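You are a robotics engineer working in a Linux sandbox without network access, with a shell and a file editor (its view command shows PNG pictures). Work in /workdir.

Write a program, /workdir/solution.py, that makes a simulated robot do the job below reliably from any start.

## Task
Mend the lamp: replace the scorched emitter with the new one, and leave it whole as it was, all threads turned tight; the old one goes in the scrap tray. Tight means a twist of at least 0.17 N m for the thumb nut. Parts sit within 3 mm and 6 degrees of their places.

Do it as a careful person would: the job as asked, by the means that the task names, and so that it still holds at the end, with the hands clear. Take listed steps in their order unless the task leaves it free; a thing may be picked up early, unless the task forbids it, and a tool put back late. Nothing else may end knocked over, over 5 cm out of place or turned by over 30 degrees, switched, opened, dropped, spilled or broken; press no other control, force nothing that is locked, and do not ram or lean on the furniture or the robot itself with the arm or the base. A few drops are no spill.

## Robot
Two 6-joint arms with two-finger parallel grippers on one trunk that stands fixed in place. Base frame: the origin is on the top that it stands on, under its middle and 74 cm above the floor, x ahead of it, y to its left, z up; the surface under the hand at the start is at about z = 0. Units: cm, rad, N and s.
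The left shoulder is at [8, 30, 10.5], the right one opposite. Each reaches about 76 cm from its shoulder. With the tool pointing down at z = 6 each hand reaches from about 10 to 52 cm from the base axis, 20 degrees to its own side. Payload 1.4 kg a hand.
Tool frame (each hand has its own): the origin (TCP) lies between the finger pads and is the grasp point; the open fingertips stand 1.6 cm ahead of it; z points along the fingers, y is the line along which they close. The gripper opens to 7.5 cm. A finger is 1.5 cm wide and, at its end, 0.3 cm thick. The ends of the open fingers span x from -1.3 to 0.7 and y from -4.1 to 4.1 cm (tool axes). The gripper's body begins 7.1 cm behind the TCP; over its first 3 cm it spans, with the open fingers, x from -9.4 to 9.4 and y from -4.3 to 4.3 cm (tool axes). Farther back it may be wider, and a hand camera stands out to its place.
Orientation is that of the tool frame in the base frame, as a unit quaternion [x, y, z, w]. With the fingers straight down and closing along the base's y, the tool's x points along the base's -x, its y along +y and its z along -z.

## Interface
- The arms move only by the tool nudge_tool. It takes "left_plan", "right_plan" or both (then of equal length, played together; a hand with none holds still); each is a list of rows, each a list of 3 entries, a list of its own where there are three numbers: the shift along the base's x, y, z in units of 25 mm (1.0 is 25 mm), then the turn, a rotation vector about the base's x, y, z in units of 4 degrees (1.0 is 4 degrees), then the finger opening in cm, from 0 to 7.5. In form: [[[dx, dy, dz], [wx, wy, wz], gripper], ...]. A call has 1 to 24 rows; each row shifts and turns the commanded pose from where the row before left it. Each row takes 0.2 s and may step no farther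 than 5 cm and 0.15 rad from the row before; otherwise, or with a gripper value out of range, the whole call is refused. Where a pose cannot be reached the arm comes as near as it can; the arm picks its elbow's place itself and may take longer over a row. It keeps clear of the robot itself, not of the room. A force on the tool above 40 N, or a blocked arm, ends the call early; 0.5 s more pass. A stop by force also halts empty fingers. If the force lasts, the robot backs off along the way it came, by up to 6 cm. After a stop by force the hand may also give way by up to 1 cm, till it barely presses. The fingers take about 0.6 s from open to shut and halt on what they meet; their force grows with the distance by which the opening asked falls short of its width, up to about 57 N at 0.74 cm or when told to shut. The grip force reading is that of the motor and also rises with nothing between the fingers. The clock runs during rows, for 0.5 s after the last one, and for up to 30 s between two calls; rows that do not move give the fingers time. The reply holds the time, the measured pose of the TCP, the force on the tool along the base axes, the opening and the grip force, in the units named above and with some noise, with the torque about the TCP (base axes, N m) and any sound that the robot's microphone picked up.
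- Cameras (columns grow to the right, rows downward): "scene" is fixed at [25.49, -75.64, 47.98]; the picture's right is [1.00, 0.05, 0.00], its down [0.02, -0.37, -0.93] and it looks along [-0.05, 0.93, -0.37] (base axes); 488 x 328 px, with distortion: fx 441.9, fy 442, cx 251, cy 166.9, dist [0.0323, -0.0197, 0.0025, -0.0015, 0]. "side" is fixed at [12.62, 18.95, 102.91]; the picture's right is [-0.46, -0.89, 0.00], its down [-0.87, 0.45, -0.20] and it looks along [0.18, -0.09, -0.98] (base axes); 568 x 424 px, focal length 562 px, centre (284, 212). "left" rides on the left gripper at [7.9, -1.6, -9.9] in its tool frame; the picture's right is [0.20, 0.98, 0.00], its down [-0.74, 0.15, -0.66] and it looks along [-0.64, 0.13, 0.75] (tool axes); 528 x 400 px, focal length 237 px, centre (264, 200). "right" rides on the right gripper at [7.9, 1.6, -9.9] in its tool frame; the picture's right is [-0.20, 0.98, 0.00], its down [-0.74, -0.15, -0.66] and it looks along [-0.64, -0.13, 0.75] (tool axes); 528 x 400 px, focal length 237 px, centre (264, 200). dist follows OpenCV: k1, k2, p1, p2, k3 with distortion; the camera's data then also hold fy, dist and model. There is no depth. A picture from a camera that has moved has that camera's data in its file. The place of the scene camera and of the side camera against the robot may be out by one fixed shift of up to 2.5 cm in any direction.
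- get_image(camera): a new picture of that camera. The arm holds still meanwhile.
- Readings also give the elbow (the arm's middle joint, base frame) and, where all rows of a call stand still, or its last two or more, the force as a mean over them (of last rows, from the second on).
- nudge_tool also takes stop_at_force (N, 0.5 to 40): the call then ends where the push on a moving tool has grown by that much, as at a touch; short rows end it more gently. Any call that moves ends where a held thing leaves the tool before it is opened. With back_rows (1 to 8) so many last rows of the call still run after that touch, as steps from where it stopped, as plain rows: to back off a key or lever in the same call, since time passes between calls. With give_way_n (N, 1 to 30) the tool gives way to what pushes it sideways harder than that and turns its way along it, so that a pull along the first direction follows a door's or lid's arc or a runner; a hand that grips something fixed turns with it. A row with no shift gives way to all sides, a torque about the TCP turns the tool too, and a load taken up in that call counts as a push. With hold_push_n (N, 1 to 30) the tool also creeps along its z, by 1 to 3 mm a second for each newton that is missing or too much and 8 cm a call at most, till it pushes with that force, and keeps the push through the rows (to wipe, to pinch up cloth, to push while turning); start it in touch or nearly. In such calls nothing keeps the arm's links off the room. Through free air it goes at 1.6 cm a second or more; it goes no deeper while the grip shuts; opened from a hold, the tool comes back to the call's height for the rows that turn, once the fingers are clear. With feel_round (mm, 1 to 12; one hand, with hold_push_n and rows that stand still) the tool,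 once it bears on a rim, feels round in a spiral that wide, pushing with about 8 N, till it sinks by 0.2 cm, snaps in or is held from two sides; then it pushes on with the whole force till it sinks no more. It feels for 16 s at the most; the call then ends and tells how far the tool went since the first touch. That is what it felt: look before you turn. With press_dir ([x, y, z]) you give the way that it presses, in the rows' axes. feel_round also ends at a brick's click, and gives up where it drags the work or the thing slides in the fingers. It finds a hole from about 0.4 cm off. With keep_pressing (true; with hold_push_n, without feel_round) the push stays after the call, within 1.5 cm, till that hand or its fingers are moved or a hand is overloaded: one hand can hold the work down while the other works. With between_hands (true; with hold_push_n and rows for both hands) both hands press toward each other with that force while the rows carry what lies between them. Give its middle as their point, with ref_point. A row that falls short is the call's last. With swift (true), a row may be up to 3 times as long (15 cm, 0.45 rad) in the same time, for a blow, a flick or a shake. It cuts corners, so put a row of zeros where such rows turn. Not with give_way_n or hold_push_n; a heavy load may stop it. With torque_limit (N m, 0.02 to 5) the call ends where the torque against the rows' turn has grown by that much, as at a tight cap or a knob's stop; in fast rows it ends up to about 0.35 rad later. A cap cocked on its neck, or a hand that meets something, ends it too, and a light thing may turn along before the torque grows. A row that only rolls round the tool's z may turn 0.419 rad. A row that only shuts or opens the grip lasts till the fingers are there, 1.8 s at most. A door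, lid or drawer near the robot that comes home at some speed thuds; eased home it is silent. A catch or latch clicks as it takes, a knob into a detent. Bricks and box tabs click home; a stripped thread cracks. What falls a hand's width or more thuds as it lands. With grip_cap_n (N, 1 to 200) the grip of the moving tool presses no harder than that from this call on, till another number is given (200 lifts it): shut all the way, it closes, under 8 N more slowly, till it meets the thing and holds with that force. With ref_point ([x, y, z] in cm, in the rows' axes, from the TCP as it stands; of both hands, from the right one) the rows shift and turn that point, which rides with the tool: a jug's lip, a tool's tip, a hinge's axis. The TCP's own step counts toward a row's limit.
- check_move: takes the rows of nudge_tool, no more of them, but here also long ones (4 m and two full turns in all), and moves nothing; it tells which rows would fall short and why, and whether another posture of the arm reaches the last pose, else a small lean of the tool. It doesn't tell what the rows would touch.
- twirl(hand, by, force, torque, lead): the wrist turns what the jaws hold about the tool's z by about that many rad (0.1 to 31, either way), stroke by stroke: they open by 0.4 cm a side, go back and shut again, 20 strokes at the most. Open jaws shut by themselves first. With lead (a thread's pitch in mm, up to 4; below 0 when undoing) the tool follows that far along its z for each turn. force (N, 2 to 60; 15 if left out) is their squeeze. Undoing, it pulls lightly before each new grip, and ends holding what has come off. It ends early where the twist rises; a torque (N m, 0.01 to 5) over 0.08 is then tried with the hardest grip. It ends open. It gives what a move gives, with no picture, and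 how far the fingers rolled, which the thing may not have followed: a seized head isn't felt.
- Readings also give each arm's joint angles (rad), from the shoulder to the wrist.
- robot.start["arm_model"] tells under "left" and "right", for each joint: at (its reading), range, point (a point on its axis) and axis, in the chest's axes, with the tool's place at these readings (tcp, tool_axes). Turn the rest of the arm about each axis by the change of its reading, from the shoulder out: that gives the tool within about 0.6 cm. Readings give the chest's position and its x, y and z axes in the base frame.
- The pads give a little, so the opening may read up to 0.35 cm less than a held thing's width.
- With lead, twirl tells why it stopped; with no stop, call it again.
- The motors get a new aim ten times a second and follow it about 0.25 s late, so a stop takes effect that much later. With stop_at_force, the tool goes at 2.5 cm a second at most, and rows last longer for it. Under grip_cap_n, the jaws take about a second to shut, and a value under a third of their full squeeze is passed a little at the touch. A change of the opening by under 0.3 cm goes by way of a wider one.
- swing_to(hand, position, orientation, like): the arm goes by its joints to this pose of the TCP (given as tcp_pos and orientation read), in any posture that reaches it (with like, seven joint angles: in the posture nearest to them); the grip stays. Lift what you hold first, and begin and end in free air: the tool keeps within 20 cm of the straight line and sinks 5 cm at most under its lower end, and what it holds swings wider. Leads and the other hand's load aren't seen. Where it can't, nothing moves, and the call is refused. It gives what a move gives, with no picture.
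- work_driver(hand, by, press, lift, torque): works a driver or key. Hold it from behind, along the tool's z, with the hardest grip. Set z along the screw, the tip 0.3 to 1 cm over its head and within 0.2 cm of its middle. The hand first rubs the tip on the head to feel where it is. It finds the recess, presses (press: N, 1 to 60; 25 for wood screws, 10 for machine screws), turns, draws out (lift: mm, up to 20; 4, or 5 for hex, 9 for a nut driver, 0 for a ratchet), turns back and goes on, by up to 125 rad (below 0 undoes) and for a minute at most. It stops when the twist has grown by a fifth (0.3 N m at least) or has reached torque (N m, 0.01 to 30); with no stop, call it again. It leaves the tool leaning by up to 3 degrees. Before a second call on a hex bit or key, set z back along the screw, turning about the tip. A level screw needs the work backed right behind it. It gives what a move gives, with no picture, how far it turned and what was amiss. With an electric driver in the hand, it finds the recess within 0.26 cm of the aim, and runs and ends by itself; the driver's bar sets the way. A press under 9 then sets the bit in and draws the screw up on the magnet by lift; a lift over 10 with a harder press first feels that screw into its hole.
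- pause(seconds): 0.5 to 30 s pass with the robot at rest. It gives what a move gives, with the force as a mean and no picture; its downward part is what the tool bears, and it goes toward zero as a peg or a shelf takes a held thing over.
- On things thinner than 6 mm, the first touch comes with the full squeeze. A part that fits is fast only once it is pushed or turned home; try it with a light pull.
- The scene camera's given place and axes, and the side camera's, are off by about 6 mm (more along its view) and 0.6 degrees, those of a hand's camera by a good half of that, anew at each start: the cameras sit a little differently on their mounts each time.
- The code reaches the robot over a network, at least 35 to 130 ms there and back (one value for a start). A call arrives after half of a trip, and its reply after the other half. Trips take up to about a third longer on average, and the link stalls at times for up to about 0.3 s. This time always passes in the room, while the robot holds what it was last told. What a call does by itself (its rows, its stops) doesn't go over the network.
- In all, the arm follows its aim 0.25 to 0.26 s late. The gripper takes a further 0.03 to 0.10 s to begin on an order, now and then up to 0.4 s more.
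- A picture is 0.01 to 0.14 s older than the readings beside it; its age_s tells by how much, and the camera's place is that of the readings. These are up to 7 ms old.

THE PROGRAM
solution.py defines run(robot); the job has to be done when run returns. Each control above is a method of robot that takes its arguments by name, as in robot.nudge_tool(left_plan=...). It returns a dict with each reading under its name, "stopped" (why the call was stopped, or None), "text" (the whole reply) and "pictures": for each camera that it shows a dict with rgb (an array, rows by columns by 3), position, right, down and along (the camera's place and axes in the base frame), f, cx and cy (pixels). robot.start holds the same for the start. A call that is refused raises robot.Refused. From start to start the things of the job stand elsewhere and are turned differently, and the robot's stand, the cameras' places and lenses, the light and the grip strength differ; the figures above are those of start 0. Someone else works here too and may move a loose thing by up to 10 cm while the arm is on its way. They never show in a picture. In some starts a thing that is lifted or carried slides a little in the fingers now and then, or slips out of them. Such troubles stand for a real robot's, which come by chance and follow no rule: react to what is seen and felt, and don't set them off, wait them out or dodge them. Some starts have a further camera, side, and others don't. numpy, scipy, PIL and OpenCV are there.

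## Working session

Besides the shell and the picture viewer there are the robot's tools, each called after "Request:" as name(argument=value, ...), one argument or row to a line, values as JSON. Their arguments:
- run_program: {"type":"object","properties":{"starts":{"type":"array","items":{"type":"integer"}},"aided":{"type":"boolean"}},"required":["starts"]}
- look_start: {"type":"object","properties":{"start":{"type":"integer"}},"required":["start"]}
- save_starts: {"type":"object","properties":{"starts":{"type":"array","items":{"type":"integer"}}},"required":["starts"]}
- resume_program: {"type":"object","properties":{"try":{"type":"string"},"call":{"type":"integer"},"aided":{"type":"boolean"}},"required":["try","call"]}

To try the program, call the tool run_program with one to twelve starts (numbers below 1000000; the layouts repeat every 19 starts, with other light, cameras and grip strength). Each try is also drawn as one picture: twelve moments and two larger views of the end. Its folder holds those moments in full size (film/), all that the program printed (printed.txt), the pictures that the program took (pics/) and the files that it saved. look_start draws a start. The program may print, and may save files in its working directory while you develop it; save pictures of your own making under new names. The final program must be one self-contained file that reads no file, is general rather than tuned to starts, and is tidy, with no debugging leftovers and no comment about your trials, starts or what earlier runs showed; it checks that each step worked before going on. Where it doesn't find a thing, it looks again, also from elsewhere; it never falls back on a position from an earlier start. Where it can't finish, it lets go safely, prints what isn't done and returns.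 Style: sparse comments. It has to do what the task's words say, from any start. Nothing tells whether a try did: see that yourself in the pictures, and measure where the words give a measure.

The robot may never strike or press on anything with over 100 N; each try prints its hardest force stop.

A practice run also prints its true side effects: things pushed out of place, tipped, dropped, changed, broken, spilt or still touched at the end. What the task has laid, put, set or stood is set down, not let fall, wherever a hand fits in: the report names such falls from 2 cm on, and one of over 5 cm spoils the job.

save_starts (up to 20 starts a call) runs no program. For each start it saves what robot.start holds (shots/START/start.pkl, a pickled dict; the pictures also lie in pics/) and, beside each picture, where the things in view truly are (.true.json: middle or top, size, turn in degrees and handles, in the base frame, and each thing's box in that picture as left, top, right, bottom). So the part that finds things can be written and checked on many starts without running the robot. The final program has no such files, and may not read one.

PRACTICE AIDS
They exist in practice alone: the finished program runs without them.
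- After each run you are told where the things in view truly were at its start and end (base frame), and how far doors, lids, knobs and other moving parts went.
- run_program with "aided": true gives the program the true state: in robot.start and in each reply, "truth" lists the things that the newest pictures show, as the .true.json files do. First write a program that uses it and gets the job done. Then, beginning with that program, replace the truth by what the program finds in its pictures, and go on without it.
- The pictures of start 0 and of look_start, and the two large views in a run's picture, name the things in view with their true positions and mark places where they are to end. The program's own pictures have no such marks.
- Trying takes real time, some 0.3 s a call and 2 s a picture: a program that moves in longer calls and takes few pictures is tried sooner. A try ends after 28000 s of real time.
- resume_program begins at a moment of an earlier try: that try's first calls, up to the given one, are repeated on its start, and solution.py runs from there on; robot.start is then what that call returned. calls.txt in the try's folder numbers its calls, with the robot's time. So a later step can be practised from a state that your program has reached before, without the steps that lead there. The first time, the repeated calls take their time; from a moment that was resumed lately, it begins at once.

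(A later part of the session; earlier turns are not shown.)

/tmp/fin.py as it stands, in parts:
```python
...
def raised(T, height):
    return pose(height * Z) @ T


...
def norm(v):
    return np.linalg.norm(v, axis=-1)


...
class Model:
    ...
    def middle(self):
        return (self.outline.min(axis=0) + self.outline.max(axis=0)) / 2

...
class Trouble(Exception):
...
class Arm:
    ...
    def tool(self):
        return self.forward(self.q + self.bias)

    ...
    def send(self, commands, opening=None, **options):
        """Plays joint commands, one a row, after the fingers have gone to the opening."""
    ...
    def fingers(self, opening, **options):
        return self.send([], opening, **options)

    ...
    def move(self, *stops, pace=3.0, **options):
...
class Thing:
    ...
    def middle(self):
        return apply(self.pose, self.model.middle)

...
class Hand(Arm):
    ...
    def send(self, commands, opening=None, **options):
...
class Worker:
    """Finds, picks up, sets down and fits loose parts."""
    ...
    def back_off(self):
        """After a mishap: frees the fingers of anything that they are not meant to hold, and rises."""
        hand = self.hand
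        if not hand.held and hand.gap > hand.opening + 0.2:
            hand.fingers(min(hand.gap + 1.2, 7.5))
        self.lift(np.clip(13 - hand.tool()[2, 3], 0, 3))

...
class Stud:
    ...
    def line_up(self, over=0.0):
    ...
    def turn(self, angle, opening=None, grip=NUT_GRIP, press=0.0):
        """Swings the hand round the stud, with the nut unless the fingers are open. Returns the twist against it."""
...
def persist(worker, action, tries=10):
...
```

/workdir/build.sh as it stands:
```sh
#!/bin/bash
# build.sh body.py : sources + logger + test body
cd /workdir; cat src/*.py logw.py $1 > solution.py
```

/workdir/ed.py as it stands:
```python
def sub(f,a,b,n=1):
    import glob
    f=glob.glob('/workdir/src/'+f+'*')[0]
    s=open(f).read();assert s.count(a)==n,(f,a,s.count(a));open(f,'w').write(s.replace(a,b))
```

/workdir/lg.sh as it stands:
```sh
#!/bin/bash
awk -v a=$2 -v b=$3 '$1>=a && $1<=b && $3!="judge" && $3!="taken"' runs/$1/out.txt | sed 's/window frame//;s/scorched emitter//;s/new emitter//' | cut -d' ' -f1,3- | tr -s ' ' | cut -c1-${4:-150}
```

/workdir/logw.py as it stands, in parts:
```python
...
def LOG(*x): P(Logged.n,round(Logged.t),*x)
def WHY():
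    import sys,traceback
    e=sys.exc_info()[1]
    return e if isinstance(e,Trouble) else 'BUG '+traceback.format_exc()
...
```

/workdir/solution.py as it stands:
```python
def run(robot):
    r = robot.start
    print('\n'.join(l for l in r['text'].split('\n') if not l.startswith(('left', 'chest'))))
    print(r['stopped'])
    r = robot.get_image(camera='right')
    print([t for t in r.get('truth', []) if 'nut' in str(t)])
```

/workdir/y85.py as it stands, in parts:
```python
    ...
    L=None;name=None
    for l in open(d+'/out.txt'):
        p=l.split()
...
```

View /workdir/pics/o.png

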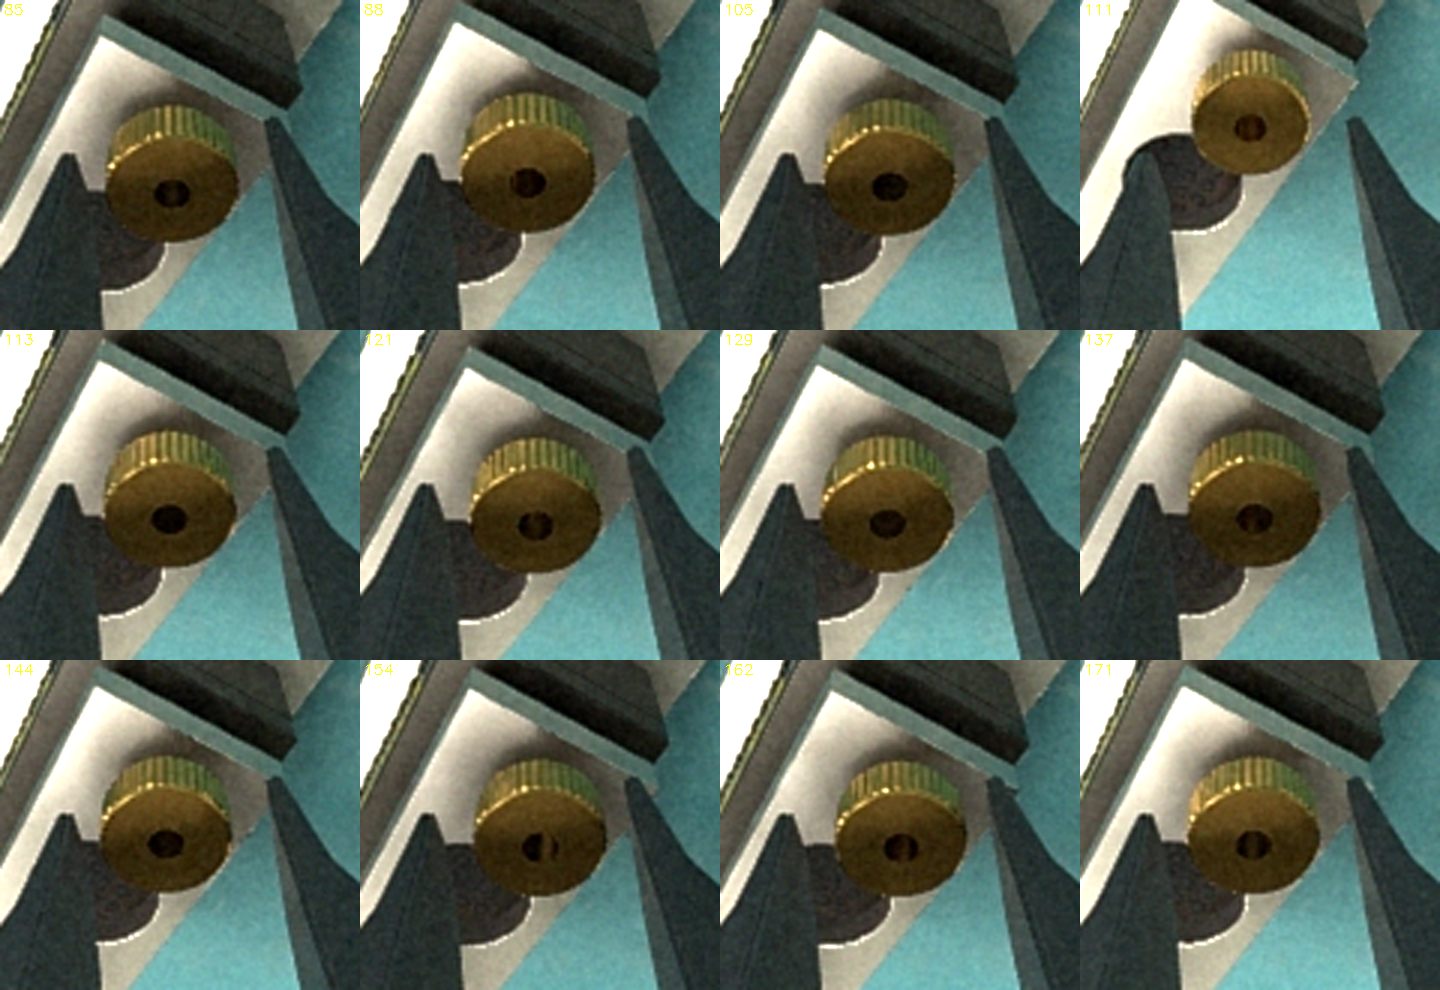

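```bash
cd /workdir && grep -H "left the tool" runs/0[2-4]*/out.txt | grep SAYS | sed 's/runs\///;s/\/out.txt//' | cut -c1-190 | awk '{c[$1]++; print}' | sed 's/the commanded pose is now the measured one//;s/the held thing left the tool/LEFT/' | head -70; echo; grep -H "TROUBLE stopped" runs/0*/out.txt | sed 's/runs\///;s/\/out.txt//' | cut -c1-140 | head -30
```

```text
023_start106:249 476 SAYS ['stopped in row 6 (left hand): LEFT; ']
025_start100:202 400 SAYS ['stopped in row 10 (right hand): LEFT; ']
027_start205:298 578 SAYS ['stopped in row 5 (right hand): LEFT; ']
027_start210:151 337 SAYS ['stopped in row 10 (right hand): LEFT; ']
027_start211:171 368 SAYS ['stopped in row 1 (right hand): LEFT; ']
028_start219:157 364 SAYS ['stopped in row 11 (right hand): LEFT; ']
032_start217:527 1161 SAYS ['stopped in row 7 (left hand): LEFT; ']
032_start217:555 1205 SAYS ['stopped in row 8 (left hand): LEFT; ']
032_start217:673 1430 SAYS ['stopped in row 2 (left hand): LEFT; ']
032_start218:274 545 SAYS ['stopped in row 8 (right hand): LEFT; ']
033_start307:121 303 SAYS ['stopped in row 11 (right hand): LEFT; ']
033_start308:345 747 SAYS ['stopped in row 1 (left hand): LEFT; ']
033_start308:448 987 SAYS ['stopped in row 6 (left hand): LEFT; ']
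034_start311:129 315 SAYS ['stopped in row 10 (right hand): LEFT; ']
034_start311:298 618 SAYS ['stopped in row 1 (right hand): LEFT; ']
034_start314:544 1112 SAYS ['stopped in row 9 (right hand): LEFT; ']
034_start314:679 1354 SAYS ['stopped in row 6 (right hand): LEFT; ']
034_start314:705 1398 SAYS ['stopped in row 10 (right hand): LEFT; ']
034_start315:135 324 SAYS ['stopped in row 9 (left hand): LEFT; ']
034_start316:192 438 SAYS ['stopped in row 13 (right hand): LEFT; ']
034_start316:330 690 SAYS ['stopped in row 14 (right hand): LEFT; ']
034_start317:148 333 SAYS ['stopped in row 9 (left hand): LEFT; ']
034_start317:298 630 SAYS ['stopped in row 10 (left hand): LEFT; ']
034_start317:406 864 SAYS ['stopped in row 15 (left hand): LEFT; ']
034_start319:197 419 SAYS ['stopped in row 2 (right hand): LEFT; ']
035_start312:248 530 SAYS ['stopped in row 1 (left hand): LEFT; ']
035_start314:142 335 SAYS ['stopped in row 9 (right hand): LEFT; ']
035_start314:156 369 SAYS ['stopped in row 1 (right hand): LEFT; ']
035_start314:625 1170 SAYS ['stopped in row 1 (right hand): LEFT; ']
035_start314:733 1350 SAYS ['stopped in row 10 (right hand): LEFT; ']
035_start316:374 684 SAYS ['stopped in row 6 (right hand): LEFT; ']
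035_start320:70 179 SAYS ['stopped in row 10 (right hand): LEFT; ']
035_start320:215 486 SAYS ['stopped in row 4 (right hand): LEFT; ']
035_start320:393 837 SAYS ['stopped in row 2 (right hand): LEFT; ']
035_start321:549 1131 SAYS ['stopped in row 2 (left hand): LEFT; ']
035_start322:167 422 SAYS ['stopped in row 22 (right hand): LEFT; ']
036_start405:284 559 SAYS ['stopped in row 2 (left hand): LEFT; ']
036_start408:139 323 SAYS ['stopped in row 10 (right hand): LEFT; ']
036_start408:247 480 SAYS ['stopped in row 8 (right hand): LEFT; ']
037_start410:155 368 SAYS ['stopped in row 9 (left hand): LEFT; ']
037_start414:191 410 SAYS ['stopped in row 12 (right hand): LEFT; ']
038_start324:343 736 SAYS ['stopped in row 1 (right hand): LEFT; ']
038_start325:253 564 SAYS ['stopped in row 1 (right hand): LEFT; ']
038_start327:499 1036 SAYS ['stopped in row 8 (left hand): LEFT; ']
038_start327:511 1062 SAYS ['stopped in row 6 (left hand): LEFT; ']
038_start328:375 922 SAYS ['stopped in row 6 (right hand): LEFT; ']
038_start331:143 335 SAYS ['stopped in row 2 (left hand): LEFT; ']
038_start331:233 515 SAYS ['stopped in row 1 (left hand): LEFT; ']
038_start331:293 638 SAYS ['stopped in row 9 (left hand): LEFT; ']
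038_start331:366 772 SAYS ['stopped in row 1 (left hand): LEFT; ']
038_start331:594 1153 SAYS ['stopped in row 11 (left hand): LEFT; ']
038_start332:134 322 SAYS ['stopped in row 8 (right hand): LEFT; ']
038_start332:147 359 SAYS ['stopped in row 2 (right hand): LEFT; ']
038_start332:270 597 SAYS ['stopped in row 1 (right hand): LEFT; ']
038_start332:317 687 SAYS ['stopped in row 9 (right hand): LEFT; ']
038_start332:545 1122 SAYS ['stopped in row 1 (right hand): LEFT; ']
038_start332:603 1215 SAYS ['stopped in row 6 (right hand): LEFT; ']
039_start420:138 325 SAYS ['stopped in row 12 (right hand): LEFT; ']
039_start420:198 428 SAYS ['stopped in row 8 (right hand): LEFT; ']
039_start422:291 573 SAYS ['stopped in row 11 (left hand): LEFT; ']
040_start333:449 966 SAYS ['stopped in row 11 (right hand): LEFT; ']
040_start336:203 454 SAYS ['stopped in row 9 (left hand): LEFT; ']
040_start337:129 328 SAYS ['stopped in row 1 (left hand): LEFT; ']
040_start337:462 1227 SAYS ['stopped in row 1 (left hand): LEFT; ']
040_start340:484 973 SAYS ['stopped in row 8 (left hand): LEFT; ']
040_start342:185 412 SAYS ['stopped in row 1 (left hand): LEFT; ']
041_start430:220 439 SAYS ['stopped in row 10 (right hand): LEFT; ']
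041_start432:168 367 SAYS ['stopped in row 8 (left hand): LEFT; ']
041_start433:68 172 SAYS ['stopped in row 11 (right hand): LEFT; ']
043_start344:172 429 SAYS ['stopped in row 8 (right hand): LEFT; ']

023_start100:96 182 TROUBLE stopped in row 11 (right hand): the force on the tool passed its limit at 44 N (the readings are from after the 
023_start100:99 188 TROUBLE stopped in row 10 (right hand): the force on the tool passed its limit at 43 N (the readings are from after the 
023_start100:102 194 TROUBLE stopped in row 9 (right hand): the force on the tool passed its limit at 46 N (the readings are from after the 
027_start205:299 579 TROUBLE stopped in row 5 (right hand): the held thing left the tool; the commanded pose is now the measured one
027_start211:172 369 TROUBLE stopped in row 1 (right hand): the held thing left the tool; the commanded pose is now the measured one
033_start308:346 748 TROUBLE stopped in row 1 (left hand): the held thing left the tool; the commanded pose is now the measured one
034_start311:299 619 TROUBLE stopped in row 1 (right hand): the held thing left the tool; the commanded pose is now the measured one
034_start319:198 420 TROUBLE stopped in row 2 (right hand): the held thing left the tool; the commanded pose is now the measured one
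035_start314:157 369 TROUBLE stopped in row 1 (right hand): the held thing left the tool; the commanded pose is now the measured one
035_start314:626 1171 TROUBLE stopped in row 1 (right hand): the held thing left the tool; the commanded pose is now the measured one
035_start320:394 838 TROUBLE stopped in row 2 (right hand): the held thing left the tool; the commanded pose is now the measured one
035_start321:550 1132 TROUBLE stopped in row 2 (left hand): the held thing left the tool; the commanded pose is now the measured one
036_start405:285 560 TROUBLE stopped in row 2 (left hand): the held thing left the tool; the commanded pose is now the measured one
038_start324:344 737 TROUBLE stopped in row 1 (right hand): the held thing left the tool; the commanded pose is now the measured one
038_start325:254 564 TROUBLE stopped in row 1 (right hand): the held thing left the tool; the commanded pose is now the measured one
038_start331:144 335 TROUBLE stopped in row 2 (left hand): the held thing left the tool; the commanded pose is now the measured one
038_start331:234 515 TROUBLE stopped in row 1 (left hand): the held thing left the tool; the commanded pose is now the measured one
038_start332:148 360 TROUBLE stopped in row 2 (right hand): the held thing left the tool; the commanded pose is now the measured one
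038_start332:271 597 TROUBLE stopped in row 1 (right hand): the held thing left the tool; the commanded pose is now the measured one
040_start337:130 329 TROUBLE stopped in row 1 (left hand): the held thing left the tool; the commanded pose is now the measured one
040_start337:463 1228 TROUBLE stopped in row 1 (left hand): the held thing left the tool; the commanded pose is now the measured one
040_start342:186 413 TROUBLE stopped in row 1 (left hand): the held thing left the tool; the commanded pose is now the measured one
043_start345:185 444 TROUBLE stopped in row 1 (right hand): the held thing left the tool; the commanded pose is now the measured one
043_start351:157 385 TROUBLE stopped in row 2 (right hand): the held thing left the tool; the commanded pose is now the measured one
043_start351:245 626 TROUBLE stopped in row 2 (right hand): the held thing left the tool; the commanded pose is now the measured one
```

```bash
cd /workdir && for x in "035_start320 66 82" "041_start433 64 80" "027_start205 294 304" "036_start405 281 290"; do echo == $x; ./lg.sh $x 130 | grep -v ' lamp \| confirm'; done; cat > y90.py <<'E'
import pickle,sys
def load(d):
    f=open(f'/workdir/runs/{d}/log.pkl','rb');o=[]
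    while True:
        try:o.append(pickle.load(f))
        except EOFError:return o
L=load(sys.argv[1])
for i in range(int(sys.argv[2]),int(sys.argv[3])+1):
    n,k,o=L[i];h=sys.argv[4]
    rows=k.get(h+'_plan')
    print(i,n,o.get('time_s'),len(rows) if rows else '',rows[-1][2] if rows else '',o.get(h+'_tcp_pos'),o.get(h+'_finger_gap'),o.get(h+'_grasp_force'),o.get(h+'_force'),o.get('stopped'))
E
python3 y90.py 041_start433 64 72 right; python3 y90.py 041_start430 218 223 right
```

```text
== 035_start320 66 82
66 nut 0.595 0.617 [-0.06 0.01 0.03 -0.21 -0.25 0.08]
67 turn 1.7 twist 0.06 gap 2.22 [2.5, 3.6, 1.9]
68 pull 1.06 [-0.8, -1.5, -2.4]
69 aside thumb nut [ 18. -12. 0.]
70 SAYS ['stopped in row 10 (right hand): the held thing left the tool; the commanded pose is now the measured one']
71 TROUBLE the thumb nut slipped out
75 FOUND thumb nut [23.12 -5.97 -0.03] 144 0
77 nut 0.0 0.016 [ 0.08 0.12 -2.27 -0.27 -0.14 0.02]
79 nut 0.0 0.015 [ 0.02 0.02 -0.04 -0.02 0.01 -0.37]
80 turn 1.7 twist 0.08 gap 2.26 [2.6, 1.8, 1.1]
81 turn -1.7 twist 0.05 gap 3.66 [3.0, 2.9, 0.9]
82 nut 0.054 0.094 [-0.12 -0.01 -0.03 -0.27 -0.06 -0.31]
== 041_start433 64 80
64 nut 0.595 0.611 [ 0.06 0.03 -0.06 0.05 0.06 -0.63]
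65 turn 1.7 twist 0.1 gap 2.24 [2.1, 3.1, 1.8]
66 pull 1.06 [-1.2, -2.4, -2.7]
67 aside thumb nut [22. -2. 0.]
68 SAYS ['stopped in row 11 (right hand): the held thing left the tool; the commanded pose is now the measured one']
69 TROUBLE the thumb nut slipped out
73 FOUND thumb nut [26.11 -4.53 -0.03] 130 0
73 STEP take off the second thumb nut
76 nut 0.0 0.066 [-0.17 -0.26 -2.3 -0.07 -0.15 -0.16]
79 nut 0.0 0.07 [-0.04 -0.07 0.03 0.14 0.12 0.06]
80 turn 1.7 twist 0.09 gap 2.26 [3.4, 1.1, 1.6]
== 027_start205 294 304
295 miss [ 0.01 -0.01 0.45 -0.35 -0.33 -0. ]
297 miss [ 0.03 -0.04 -0.05 -0.08 -0.72 -0. ]
297 caught [0.04 0.04 0.02] -0.04 0.7
298 SAYS ['stopped in row 5 (right hand): the held thing left the tool; the commanded pose is now the measured one']
299 TROUBLE stopped in row 5 (right hand): the held thing left the tool; the commanded pose is now the measured one
302 nut 0.61 0.589 [-0.12 0.05 -2.37 0.5 -0.11 0.11]
== 036_start405 281 290
281 at [-0. -0.1 0.04 0.07 -0.07 -0.13]
282 closed 2.23 2.4600000000000115
283 TROUBLE the thumb nut slipped out
284 SAYS ['stopped in row 2 (left hand): the held thing left the tool; the commanded pose is now the measured one']
285 TROUBLE stopped in row 2 (left hand): the held thing left the tool; the commanded pose is now the measured one
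289 FOUND thumb nut [23.9 18.09 -0.03] -65 0
289 grip thumb nut 0.09 1.4 [23.94 18. 1.79] -1.14 0.0
64 get_image None   None None None None None
65 nudge_tool 165.4 17 1.5 [33.22, -7.16, 9.64] 2.24 53.6 [2.1, 3.1, 1.8] None
66 nudge_tool 167.0 5 1.5 [33.21, -7.19, 10.68] 2.24 53.5 [-1.2, -2.4, -2.7] None
67 nudge_tool 168.6 5 1.5 [33.22, -7.23, 11.67] 2.24 53.6 [-1.6, -1.7, -2.4] None
68 nudge_tool 171.5 11 1.5 [21.04, -1.19, 4.88] 2.05 0.1 [0.0, 0.8, -1.1] stopped in row 11 (right hand): the held thing left the tool; the commanded pose is now the measured one
69 swing_to 172.2   [21.1, -1.21, 4.9] 1.53 0.1 [-0.4, -0.2, -0.9] None
70 nudge_tool 174.6 9 1.5 [21.15, -1.24, 7.83] 1.53 0.0 [0.3, -0.6, -2.9] None
71 get_image None   None None None None None
72 nudge_tool 180.2 15 7.5 [24.2, -4.85, 7.77] 7.45 0.0 [1.7, 2.8, -0.2] None
218 nudge_tool 436.3 6 1.5599999999999832 [32.4, -19.42, 3.2] 2.24 54.0 [-1.1, 0.0, -2.5] None
219 get_image None   None None None None None
220 nudge_tool 439.4 24 1.5599999999999832 [32.56, -14.35, 8.48] 1.57 0.0 [1.2, 1.0, -1.0] stopped in row 10 (right hand): the held thing left the tool; the commanded pose is now the measured one
221 swing_to 440.3   [32.75, -14.21, 8.42] 1.57 0.0 [0.6, -0.1, -0.1] None
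222 nudge_tool 442.8 9 1.5599999999999832 [32.58, -14.29, 11.37] 1.57 0.0 [0.5, 0.9, -2.9] None
223 get_image None   None None None None None
```

```bash
cd /workdir && for s in 6010 6011 6012 6013 6014 6015 6016 6017 6018 6019; do d=runs/046_start$s; echo $s swings $(grep -c swing_to $d/calls.txt); done | tr '\n' ';'; ls runs/046_start6015/pics | grep png | tail -8 | tr '\n' ' '; python3 - <<'E'
import glob,cv2,numpy as np
fs=sorted(glob.glob('/workdir/runs/046_start6015/pics/*.png'))
cv2.imwrite('/workdir/pics/o.png',np.hstack([cv2.resize(cv2.imread(f),None,fx=1.3,fy=1.3) for f in (fs[-2],fs[-1])]))
E
cat ed.py body_cover.py; grep -n "Trouble(reply\|slipped out\|except Trouble" src/*.py
```

```text
6010 swings 11;6011 swings 11;6012 swings 11;6013 swings 11;6014 swings 11;6015 swings 11;6016 swings 11;6017 swings 11;6018 swings 11;6019 swings 11;442_left.png 444_left.png 454_left.png 458_left.png 466_left.png 467_left.png 468_left.png 471_left.png def sub(f,a,b,n=1):
    import glob
    f=glob.glob('/workdir/src/'+f+'*')[0]
    s=open(f).read();assert s.count(a)==n,(f,a,s.count(a));open(f,'w').write(s.replace(a,b))

# practice only: the whole job, but parts are let fall over other parts
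_aside=Worker.set_aside;_fit=Worker.thread;_disc=Worker.choose_landing;_left={};_r=[]
def _drop(w,part,p=1.0):
    s=w.hand;b=s.bench
    if not _r: _r.append(np.random.default_rng(int(s.robot.start['pictures']['scene']['rgb'].astype(np.int64).sum())+SEED))
    r=_r[0];lying=[t for t in b.known(part,b.lamp,b.tray,b.old) if t.span()[1]<3]
    if r.random()>p or not lying: return
    lying+=[b.new]*2*(b.new in lying);t=lying[r.integers(len(lying))]
    for _ in range(20):
        c=t.middle()*(1,1,0)+r.normal(size=3)*(1.2,1.2,0)
        T=downward(c+r.uniform(5,8)*Z,s.bearing(c)+r.uniform(-1.3,1.3),r.uniform(0,.1))
        path=s.way_to(T,6)
        if path: s.move(*path);break
    o=s.opening;at=part.middle()
    s.held,part.lost=None,True;s.fingers(s.gap+0.8);s.send([s.q]*3);s.fingers(o)
    raise Trouble(f'DROP {part.name} on {t.name} {at}')
def _once(key,n=1):
    _left[key]=_left.get(key,n)-1;return _left[key]>=0
def aside(w):
    part=w.hand.held
    if part is w.bench.frame and not w.bench.old.settled and _once("frame",1): _drop(w,part)
    if part.model is NUT and _once(id(part)): _drop(w,part,1)
    return _aside(w)
def thread(w,part,*a):
    if _once((id(part),'back')): _drop(w,part,.5)
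    return _fit(w,part,*a)
def landing(w,*a):
    if w.hand.held is w.bench.old and _once('old'): _drop(w,w.bench.old,.6)
    return _disc(w,*a)
Worker.set_aside,Worker.thread,Worker.choose_landing=aside,thread,landing
LIMIT=2400;SEED=2
src/f_hand.py:25:                raise Trouble(f'the {part.name} slipped out')
src/f_hand.py:27:            raise Trouble(reply['stopped'])
src/g_job.py:515:            except Trouble:
```

View /workdir/pics/o.png

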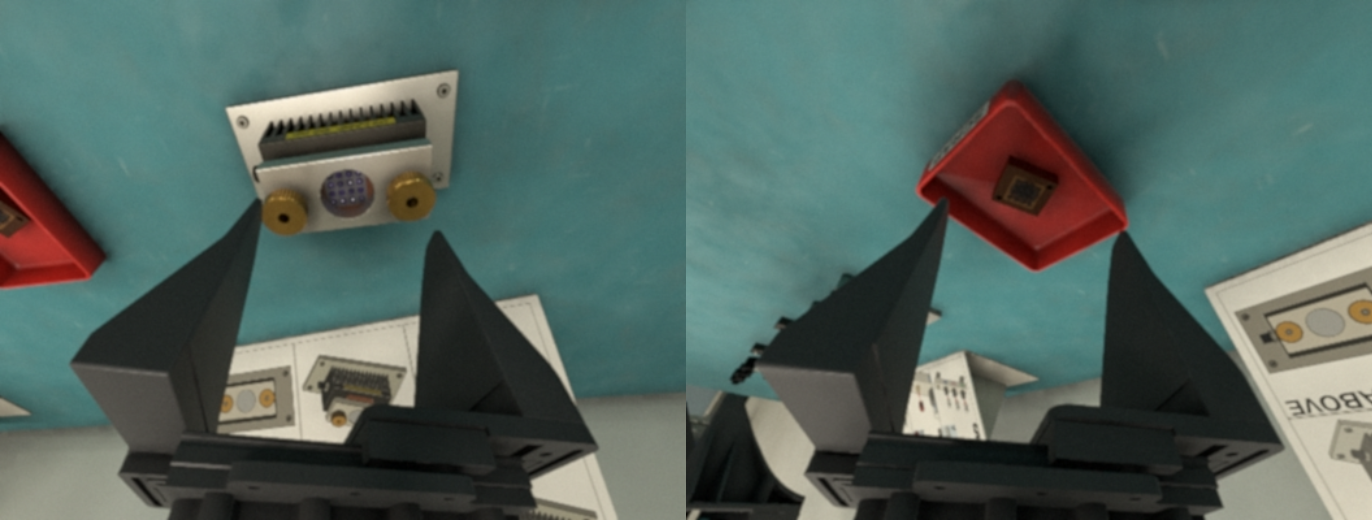

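```bash
cd /workdir && python3 - <<'E'
from ed import sub
sub('d_arm','''class Trouble(Exception):
    pass
''','''class Trouble(Exception):
    pass


class Slip(Trouble):
    pass
''')
sub('f_hand','''        reply = super().send(commands, opening, **options)
        if self.held:
            part, part.pose = self.held, self.tool() @ inv(self.held.grip)
            if self.gap < self.opening + 0.2 or 'left the tool' in (reply['stopped'] or ''):
                self.held, part.lost = None, True
                raise Trouble(f'the {part.name} slipped out')
        if reply['stopped']:
            raise Trouble(reply['stopped'])
''','''        reply = super().send(commands, opening, **options)
        slipped = 'left the tool' in (reply['stopped'] or '')
        if self.held:
            part, part.pose = self.held, self.tool() @ inv(self.held.grip)
            if slipped or self.gap < self.opening + 0.2:
                self.held, part.lost = None, True
                raise Slip(f'the {part.name} slipped out')
        if reply['stopped']:
            raise (Slip if slipped else Trouble)(reply['stopped'])
''')
sub('h_nuts','''            for _ in range(20):
                self.line_up()
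                self.turn(STROKE, NUT_SHUT)
                if self.height > THREAD''','''            for stroke in range(20):
                self.line_up()
                if stroke == 0 and self.height > THREAD:
                    # A nut that has fallen back onto its stud may need no more turning.
                    self.hand.fingers(NUT_SHUT)
                else:
                    self.turn(STROKE, NUT_SHUT)
                if self.height > THREAD''')
sub('h_nuts','''def persist(worker, action, tries=10):
    for attempt in range(tries):
        try:
            if attempt:
                worker.back_off()
            return action()
        except Exception:
            LOG('TROUBLE', WHY())
            if attempt == tries - 1:
                raise
''','''def persist(worker, action, tries=10):
    """Repeats an action till it works. A slip says little against the action, so it counts as a third of a try."""
    spent = 0
    while True:
        try:
            if spent:
                worker.back_off()
            return action()
        except Exception as trouble:
            LOG('TROUBLE', WHY())
            spent += 1 / 3 if isinstance(trouble, Slip) else 1
            if spent >= tries:
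                raise
''')
E
cat > body_stud.py <<'E'

# practice only: the whole job, but the fingers open while a nut is just over its stud
_lift=Worker.lift;_miss=Worker.miss;_left={}
def _once(key,n=1):
    _left[key]=_left.get(key,n)-1;return _left[key]>=0
def _drop(w,part):
    s=w.hand;o=s.opening;at=part.middle()
    s.held,part.lost=None,True;s.fingers(s.gap+0.6);s.move(raised(s.tool(),2));s.fingers(o)
    raise Slip(f'DROP {part.name} {at}')
def lift(w,h):
    part=w.hand.held
    if part and part.model is NUT and h==1.0:
        if _once(id(part),2): _drop(w,part)
        _lift(w,h)
        if _once((id(part),'high')): _drop(w,part)
        return
    return _lift(w,h)
def miss(w,part,seat):
    m=_miss(w,part,seat)
    if part.model is NUT and m[2]<0.7 and norm(m[:2])<0.12 and _once((id(part),'back')): _drop(w,part)
    return m
Worker.lift,Worker.miss=lift,miss
LIMIT=2000
E
./build.sh body_stud.py
```

```text
(no output)
```

Request:
run_program(
  starts=[6014,368,369,370,371,372],
  aided=true,
)

```text
start 6014: the program ran to its end; ended at 1004 s after 498 calls; force stops 0; side effects: none; picture: runs/052_start6014/film.png
truly, at the start (base frame, cm): new emitter middle [18.1, -0.6, 0.6], turned 56.0 degrees; window frame middle [28.8, -5.5, 6.7], turned -90.0 degrees; thumb nut middle [28.8, -2.1, 7.9], turned -90.0 degrees; thumb nut middle [28.8, -8.9, 7.9], turned -90.0 degrees; scorched emitter middle [28.8, -5.5, 5.6], turned -90.0 degrees; lamp scrap top [23.1, -20.2, 0.4], turned -175.0 degrees; scrap tray middle [23.1, -20.2, 1.5], turned -175.0 degrees; leaflet middle [58.1, 4.6, 13.3], turned -95.0 degrees; dosing tip middle [35.8, -60.3, 2.6], turned -90.0 degrees; tip board middle [35.8, -64.5, 0.9], turned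 -90.0 degrees; check valve middle [25.8, -69.5, 1.5], turned -90.0 degrees
truly, at the end (base frame, cm): new emitter middle [28.8, -5.5, 5.6], turned 90.0 degrees; window frame middle [28.7, -5.5, 6.7], turned -90.0 degrees; thumb nut middle [28.8, -2.1, 7.9], turned 103.0 degrees; thumb nut middle [28.8, -8.9, 7.9], turned -158.0 degrees; scorched emitter middle [23.1, -20.4, 1.0], turned -101.0 degrees; lamp scrap top [23.1, -20.2, 0.4], turned -175.0 degrees; scrap tray middle [23.1, -20.2, 1.5], turned -175.0 degrees; check valve middle [25.8, -59.5, 1.5], turned -90.0 degrees; dosing tip middle [35.8, -60.3, 2.6], turned -90.0 degrees; check valve middle [26.4, -64.5, 1.5], turned -90.0 degrees; tip board middle [35.8, -64.5, 0.9], turned -90.0 degrees; check valve middle [25.8, -69.5, 1.5], turned -90.0 degrees
The lamp is mended.

start 368: the program ran to its end; ended at 919 s after 463 calls; force stops 0; side effects: none; picture: runs/052_start368/film.png
truly, at the start (base frame, cm): new emitter middle [20.3, -13.7, 0.6], turned 155.0 degrees; window frame middle [28.8, -5.5, 6.7], turned -90.0 degrees; thumb nut middle [28.8, -2.1, 7.9], turned -90.0 degrees; thumb nut middle [28.8, -8.9, 7.9], turned -90.0 degrees; scorched emitter middle [28.8, -5.5, 5.6], turned -90.0 degrees; lamp scrap top [30.9, -28.0, 0.4], turned -153.0 degrees; scrap tray middle [30.9, -28.0, 1.5], turned -153.0 degrees; leaflet middle [59.7, -13.1, 13.3], turned -91.0 degrees; dosing tip middle [35.8, -60.3, 2.6], turned -90.0 degrees; check valve middle [25.8, -59.5, 1.5], turned -90.0 degrees; dosing tip middle [35.8, -64.5, 2.6], turned -90.0 degrees; tip board middle [35.8, -64.5, 0.9], turned -90.0 degrees; check valve middle [26.4, -64.5, 1.5], turned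 -90.0 degrees; dosing tip middle [35.8, -68.7, 2.6], turned -90.0 degrees; check valve middle [25.8, -69.5, 1.5], turned -90.0 degrees
truly, at the end (base frame, cm): new emitter middle [28.8, -5.5, 5.6], turned -90.0 degrees; window frame middle [28.8, -5.5, 6.7], turned -89.0 degrees; thumb nut middle [28.8, -2.1, 7.9], turned 119.0 degrees; thumb nut middle [28.8, -8.9, 7.9], turned -176.0 degrees; scorched emitter middle [30.7, -27.9, 1.0], turned -90.0 degrees; lamp scrap top [30.9, -28.0, 0.4], turned -153.0 degrees; scrap tray middle [30.9, -28.0, 1.5], turned -153.0 degrees; check valve middle [25.8, -59.5, 1.5], turned -90.0 degrees; dosing tip middle [35.8, -60.3, 2.6], turned -90.0 degrees; check valve middle [26.4, -64.5, 1.5], turned -90.0 degrees; dosing tip middle [35.8, -64.5, 2.6], turned -90.0 degrees; tip board middle [35.8, -64.5, 0.9], turned -90.0 degrees; check valve middle [25.8, -69.5, 1.5], turned -90.0 degrees; dosing tip middle [35.8, -68.7, 2.6], turned -90.0 degrees; leaflet middle [59.7, -13.1, 13.3], turned -91.0 degrees
The lamp is mended.

start 369: the program ran to its end; ended at 1307 s after 641 calls; force stops 0; side effects: none; picture: runs/052_start369/film.png
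truly, at the start (base frame, cm): new emitter middle [18.5, 13.6, 0.6], turned 22.0 degrees; window frame middle [33.8, 19.5, 6.7], turned -90.0 degrees; thumb nut middle [33.8, 22.9, 7.9], turned -90.0 degrees; thumb nut middle [33.8, 16.1, 7.9], turned -90.0 degrees; scorched emitter middle [33.8, 19.5, 5.6], turned -90.0 degrees; lamp scrap top [34.8, -9.5, 0.4], turned -90.0 degrees; dosing tip middle [40.8, -35.3, 2.6], turned -90.0 degrees; dosing tip middle [40.8, -39.5, 2.6], turned -90.0 degrees; check valve middle [30.8, -34.5, 1.5], turned -90.0 degrees; tip board middle [40.8, -39.5, 0.9], turned -90.0 degrees; leaflet middle [55.9, 22.2, 13.3], turned -84.0 degrees; check valve middle [31.4, -39.5, 1.5], turned -90.0 degrees; dosing tip middle [40.8, -43.7, 2.6], turned -90.0 degrees; check valve middle [30.8, -44.5, 1.5], turned -90.0 degrees; scrap tray middle [34.8, -9.5, 1.5], turned -90.0 degrees; leaflet middle [62.7, -62.5, 13.3], turned -90.0 degrees
truly, at the end (base frame, cm): new emitter middle [33.8, 19.5, 5.6], turned -90.0 degrees; window frame middle [33.7, 19.5, 6.7], turned -90.0 degrees; thumb nut middle [33.8, 22.9, 7.9], turned 135.0 degrees; thumb nut middle [33.8, 16.1, 7.9], turned -163.0 degrees; scorched emitter middle [33.5, -8.6, 1.0], turned -157.0 degrees; lamp scrap top [34.8, -9.5, 0.4], turned -90.0 degrees; check valve middle [31.4, -39.5, 1.5], turned -90.0 degrees; check valve middle [30.8, -44.5, 1.5], turned -90.0 degrees; check valve middle [30.8, -34.5, 1.5], turned -90.0 degrees; dosing tip middle [40.8, -39.5, 2.6], turned -90.0 degrees; dosing tip middle [40.8, -43.7, 2.6], turned -90.0 degrees; dosing tip middle [40.8, -35.3, 2.6], turned -90.0 degrees; tip board middle [40.8, -39.5, 0.9], turned -90.0 degrees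; scrap tray middle [34.8, -9.5, 1.5], turned -90.0 degrees; leaflet middle [55.9, 22.2, 13.3], turned -84.0 degrees; leaflet middle [62.7, -62.5, 13.3], turned -90.0 degrees
Stopped: stopped in row 10 (left hand): the held thing left the tool; the commanded pose is now the measured one. Not done: screw on the second thumb nut, tighten the thumb nuts, check the lamp, check the scrap tray.

start 370: the program ran to its end; ended at 991 s after 484 calls; force stops 0; side effects: none; picture: runs/052_start370/film.png
truly, at the start (base frame, cm): new emitter middle [40.6, -4.9, 0.6], turned -85.0 degrees; window frame middle [28.8, -5.5, 6.7], turned -90.0 degrees; thumb nut middle [28.8, -2.1, 7.9], turned -90.0 degrees; thumb nut middle [28.8, -8.9, 7.9], turned -90.0 degrees; scorched emitter middle [28.8, -5.5, 5.6], turned -90.0 degrees; lamp scrap top [24.3, -24.6, 0.4], turned -6.0 degrees; scrap tray middle [24.3, -24.6, 1.5], turned -6.0 degrees; leaflet middle [58.0, -11.1, 13.3], turned -85.0 degrees; check valve middle [25.8, -69.5, 1.5], turned -90.0 degrees
truly, at the end (base frame, cm): new emitter middle [28.8, -5.5, 5.6], turned -90.0 degrees; window frame middle [28.8, -5.5, 6.7], turned -89.0 degrees; thumb nut middle [28.8, -2.1, 7.9], turned 142.0 degrees; thumb nut middle [28.8, -8.9, 7.9], turned 125.0 degrees; scorched emitter middle [24.2, -24.8, 1.0], turned -94.0 degrees; lamp scrap top [24.3, -24.6, 0.4], turned -6.0 degrees; scrap tray middle [24.3, -24.6, 1.5], turned -6.0 degrees; check valve middle [25.8, -59.5, 1.5], turned -90.0 degrees; check valve middle [26.4, -64.5, 1.5], turned -90.0 degrees; tip board middle [35.8, -64.5, 0.9], turned -90.0 degrees; check valve middle [25.8, -69.5, 1.5], turned -90.0 degrees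; leaflet middle [58.0, -11.1, 13.3], turned -85.0 degrees
The lamp is mended.

start 371: the program ran to its end; ended at 967 s after 479 calls; force stops 0; side effects: none; picture: runs/052_start371/film.png
truly, at the start (base frame, cm): new emitter middle [18.1, -0.6, 0.6], turned 56.0 degrees; window frame middle [28.8, -5.5, 6.7], turned -90.0 degrees; thumb nut middle [28.8, -2.1, 7.9], turned -90.0 degrees; thumb nut middle [28.8, -8.9, 7.9], turned -90.0 degrees; scorched emitter middle [28.8, -5.5, 5.6], turned -90.0 degrees; lamp scrap top [23.1, -20.2, 0.4], turned -175.0 degrees; scrap tray middle [23.1, -20.2, 1.5], turned -175.0 degrees; leaflet middle [58.1, 4.6, 13.3], turned -95.0 degrees; dosing tip middle [35.8, -60.3, 2.6], turned -90.0 degrees; check valve middle [25.8, -59.5, 1.5], turned -90.0 degrees; tip board middle [35.8, -64.5, 0.9], turned -90.0 degrees; check valve middle [26.4, -64.5, 1.5], turned -90.0 degrees
truly, at the end (base frame, cm): new emitter middle [28.8, -5.5, 5.6], turned 90.0 degrees; window frame middle [28.8, -5.5, 6.7], turned -89.0 degrees; thumb nut middle [28.8, -2.1, 7.9], turned 116.0 degrees; thumb nut middle [28.8, -8.9, 7.9], turned -171.0 degrees; scorched emitter middle [22.8, -20.5, 1.0], turned -103.0 degrees; lamp scrap top [23.1, -20.2, 0.4], turned -175.0 degrees; scrap tray middle [23.1, -20.2, 1.5], turned -175.0 degrees; check valve middle [25.8, -59.5, 1.5], turned -90.0 degrees; dosing tip middle [35.8, -60.3, 2.6], turned -90.0 degrees; check valve middle [26.4, -64.5, 1.5], turned -90.0 degrees; tip board middle [35.8, -64.5, 0.9], turned -90.0 degrees; check valve middle [25.8, -69.5, 1.5], turned -90.0 degrees
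The lamp is mended.

start 372: the program ran to its end; ended at 1262 s after 642 calls; force stops 0; side effects: none; picture: runs/052_start372/film.png
truly, at the start (base frame, cm): new emitter middle [39.0, 28.8, 0.6], turned 58.0 degrees; window frame middle [33.8, 19.5, 6.7], turned -90.0 degrees; thumb nut middle [33.8, 22.9, 7.9], turned -90.0 degrees; thumb nut middle [33.8, 16.1, 7.9], turned -90.0 degrees; scorched emitter middle [33.8, 19.5, 5.6], turned -90.0 degrees; lamp scrap top [34.8, -9.5, 0.4], turned -90.0 degrees; dosing tip middle [40.8, -35.3, 2.6], turned -90.0 degrees; dosing tip middle [40.8, -39.5, 2.6], turned -90.0 degrees; check valve middle [30.8, -34.5, 1.5], turned -90.0 degrees; tip board middle [40.8, -39.5, 0.9], turned -90.0 degrees; check valve middle [31.4, -39.5, 1.5], turned -90.0 degrees; dosing tip middle [40.8, -43.7, 2.6], turned -90.0 degrees; check valve middle [30.8, -44.5, 1.5], turned -90.0 degrees; scrap tray middle [34.8, -9.5, 1.5], turned -90.0 degrees; leaflet middle [64.6, 17.8, 13.3], turned -82.0 degrees; leaflet middle [62.7, -62.5, 13.3], turned -90.0 degrees
truly, at the end (base frame, cm): new emitter middle [33.8, 19.5, 5.6], turned -90.0 degrees; window frame middle [33.8, 19.5, 6.7], turned -90.0 degrees; thumb nut middle [33.8, 22.9, 7.9], turned 139.0 degrees; thumb nut middle [33.8, 16.1, 7.9], turned -168.0 degrees; scorched emitter middle [34.3, -9.6, 1.0], turned -158.0 degrees; check valve middle [31.4, -39.5, 1.5], turned -90.0 degrees; check valve middle [30.8, -44.5, 1.5], turned -90.0 degrees; check valve middle [30.8, -34.5, 1.5], turned -90.0 degrees; dosing tip middle [40.8, -39.5, 2.6], turned -90.0 degrees; dosing tip middle [40.8, -43.7, 2.6], turned -90.0 degrees; dosing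 tip middle [40.8, -35.3, 2.6], turned -90.0 degrees; tip board middle [40.8, -39.5, 0.9], turned -90.0 degrees; scrap tray middle [34.8, -9.5, 1.5], turned -90.0 degrees; leaflet middle [62.7, -62.5, 13.3], turned -90.0 degrees; leaflet middle [64.6, 17.8, 13.3], turned -82.0 degrees
Stopped: stopped in row 10 (left hand): the held thing left the tool; the commanded pose is now the measured one. Not done: screw on the second thumb nut, tighten the thumb nuts, check the lamp, check the scrap tray.
```

```bash
cd /workdir; for s in 6014 368 369 370 371 372; do echo "== $s: DROP $(grep -c 'TROUBLE DROP' runs/052_start$s/out.txt) left $(grep -c 'SAYS.*left the tool' runs/052_start$s/out.txt)"; done; for s in 369 372; do echo == $s; grep "STEP\|TROUBLE\|SAYS" runs/052_start$s/out.txt | grep -v "TROUBLE stopped" | sed 's/the commanded pose is now the measured one//;s/the held thing left the tool/LEFT/' | cut -c1-90 | head -34; done
```

```text
== 6014: DROP 8 left 0
== 368: DROP 8 left 0
== 369: DROP 8 left 30
== 370: DROP 6 left 1
== 371: DROP 8 left 0
== 372: DROP 8 left 29
== 369
27 49 STEP take off the first thumb nut
74 178 TROUBLE DROP thumb nut [34.27 22.83  9.65]
87 206 TROUBLE DROP thumb nut [34.42 22.85  9.82]
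109 264 TROUBLE DROP thumb nut [34.33 22.92 10.58]
132 320 STEP take off the second thumb nut
176 429 TROUBLE DROP thumb nut [34.31 15.95  9.85]
189 455 TROUBLE DROP thumb nut [34.33 15.92  9.76]
203 483 TROUBLE DROP thumb nut [34.31 16.15 10.53]
220 516 STEP lift off the window frame
230 529 SAYS ['stopped in row 8 (left hand): LEFT; ']
231 530 TROUBLE the window frame slipped out
245 561 SAYS glass 0.006450308
249 566 STEP put the scorched emitter in the scrap tray
266 596 STEP fit the new emitter
287 621 STEP put the window frame back
308 646 STEP screw on the first thumb nut
325 669 TROUBLE DROP thumb nut [34.3  22.79  8.95]
373 794 STEP screw on the second thumb nut
390 817 TROUBLE DROP thumb nut [34.3  16.13  8.82]
440 944 SAYS ['stopped in row 11 (left hand): LEFT; ']
447 958 SAYS ['stopped in row 11 (left hand): LEFT; ']
454 971 SAYS ['stopped in row 10 (left hand): LEFT; ']
461 984 SAYS ['stopped in row 10 (left hand): LEFT; ']
468 996 SAYS ['stopped in row 10 (left hand): LEFT; ']
475 1009 SAYS ['stopped in row 10 (left hand): LEFT; ']
482 1022 SAYS ['stopped in row 10 (left hand): LEFT; ']
489 1035 SAYS ['stopped in row 10 (left hand): LEFT; ']
496 1047 SAYS ['stopped in row 10 (left hand): LEFT; ']
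503 1060 SAYS ['stopped in row 10 (left hand): LEFT; ']
510 1072 SAYS ['stopped in row 10 (left hand): LEFT; ']
517 1085 SAYS ['stopped in row 10 (left hand): LEFT; ']
524 1097 SAYS ['stopped in row 10 (left hand): LEFT; ']
531 1110 SAYS ['stopped in row 10 (left hand): LEFT; ']
538 1122 SAYS ['stopped in row 10 (left hand): LEFT; ']
== 372
27 48 STEP take off the first thumb nut
78 183 TROUBLE DROP thumb nut [33.09 23.3   9.77]
92 212 TROUBLE DROP thumb nut [33.29 23.31  9.92]
106 240 TROUBLE DROP thumb nut [33.05 23.37 10.7 ]
123 276 STEP take off the second thumb nut
172 389 TROUBLE DROP thumb nut [33.19 16.52  9.6 ]
186 417 TROUBLE DROP thumb nut [33.45 16.44  9.81]
200 445 TROUBLE DROP thumb nut [33.38 16.5  10.65]
217 478 STEP lift off the window frame
231 497 STEP put the scorched emitter in the scrap tray
247 527 STEP fit the new emitter
275 560 STEP put the window frame back
298 584 STEP screw on the first thumb nut
313 606 TROUBLE DROP thumb nut [33.26 23.4   9.  ]
362 732 STEP screw on the second thumb nut
379 754 TROUBLE DROP thumb nut [33.37 16.56  8.95]
427 879 SAYS ['stopped in row 11 (left hand): LEFT; ']
435 893 SAYS ['stopped in row 10 (left hand): LEFT; ']
443 907 SAYS ['stopped in row 10 (left hand): LEFT; ']
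452 922 SAYS ['stopped in row 10 (left hand): LEFT; ']
460 936 SAYS ['stopped in row 10 (left hand): LEFT; ']
467 949 SAYS ['stopped in row 10 (left hand): LEFT; ']
474 962 SAYS ['stopped in row 10 (left hand): LEFT; ']
481 974 SAYS ['stopped in row 10 (left hand): LEFT; ']
488 987 SAYS ['stopped in row 10 (left hand): LEFT; ']
495 1000 SAYS ['stopped in row 10 (left hand): LEFT; ']
502 1013 SAYS ['stopped in row 10 (left hand): LEFT; ']
511 1028 SAYS ['stopped in row 10 (left hand): LEFT; ']
520 1043 SAYS ['stopped in row 10 (left hand): LEFT; ']
528 1057 SAYS ['stopped in row 10 (left hand): LEFT; ']
536 1071 SAYS ['stopped in row 10 (left hand): LEFT; ']
543 1084 SAYS ['stopped in row 10 (left hand): LEFT; ']
551 1098 SAYS ['stopped in row 10 (left hand): LEFT; ']
559 1111 SAYS ['stopped in row 10 (left hand): LEFT; ']
```

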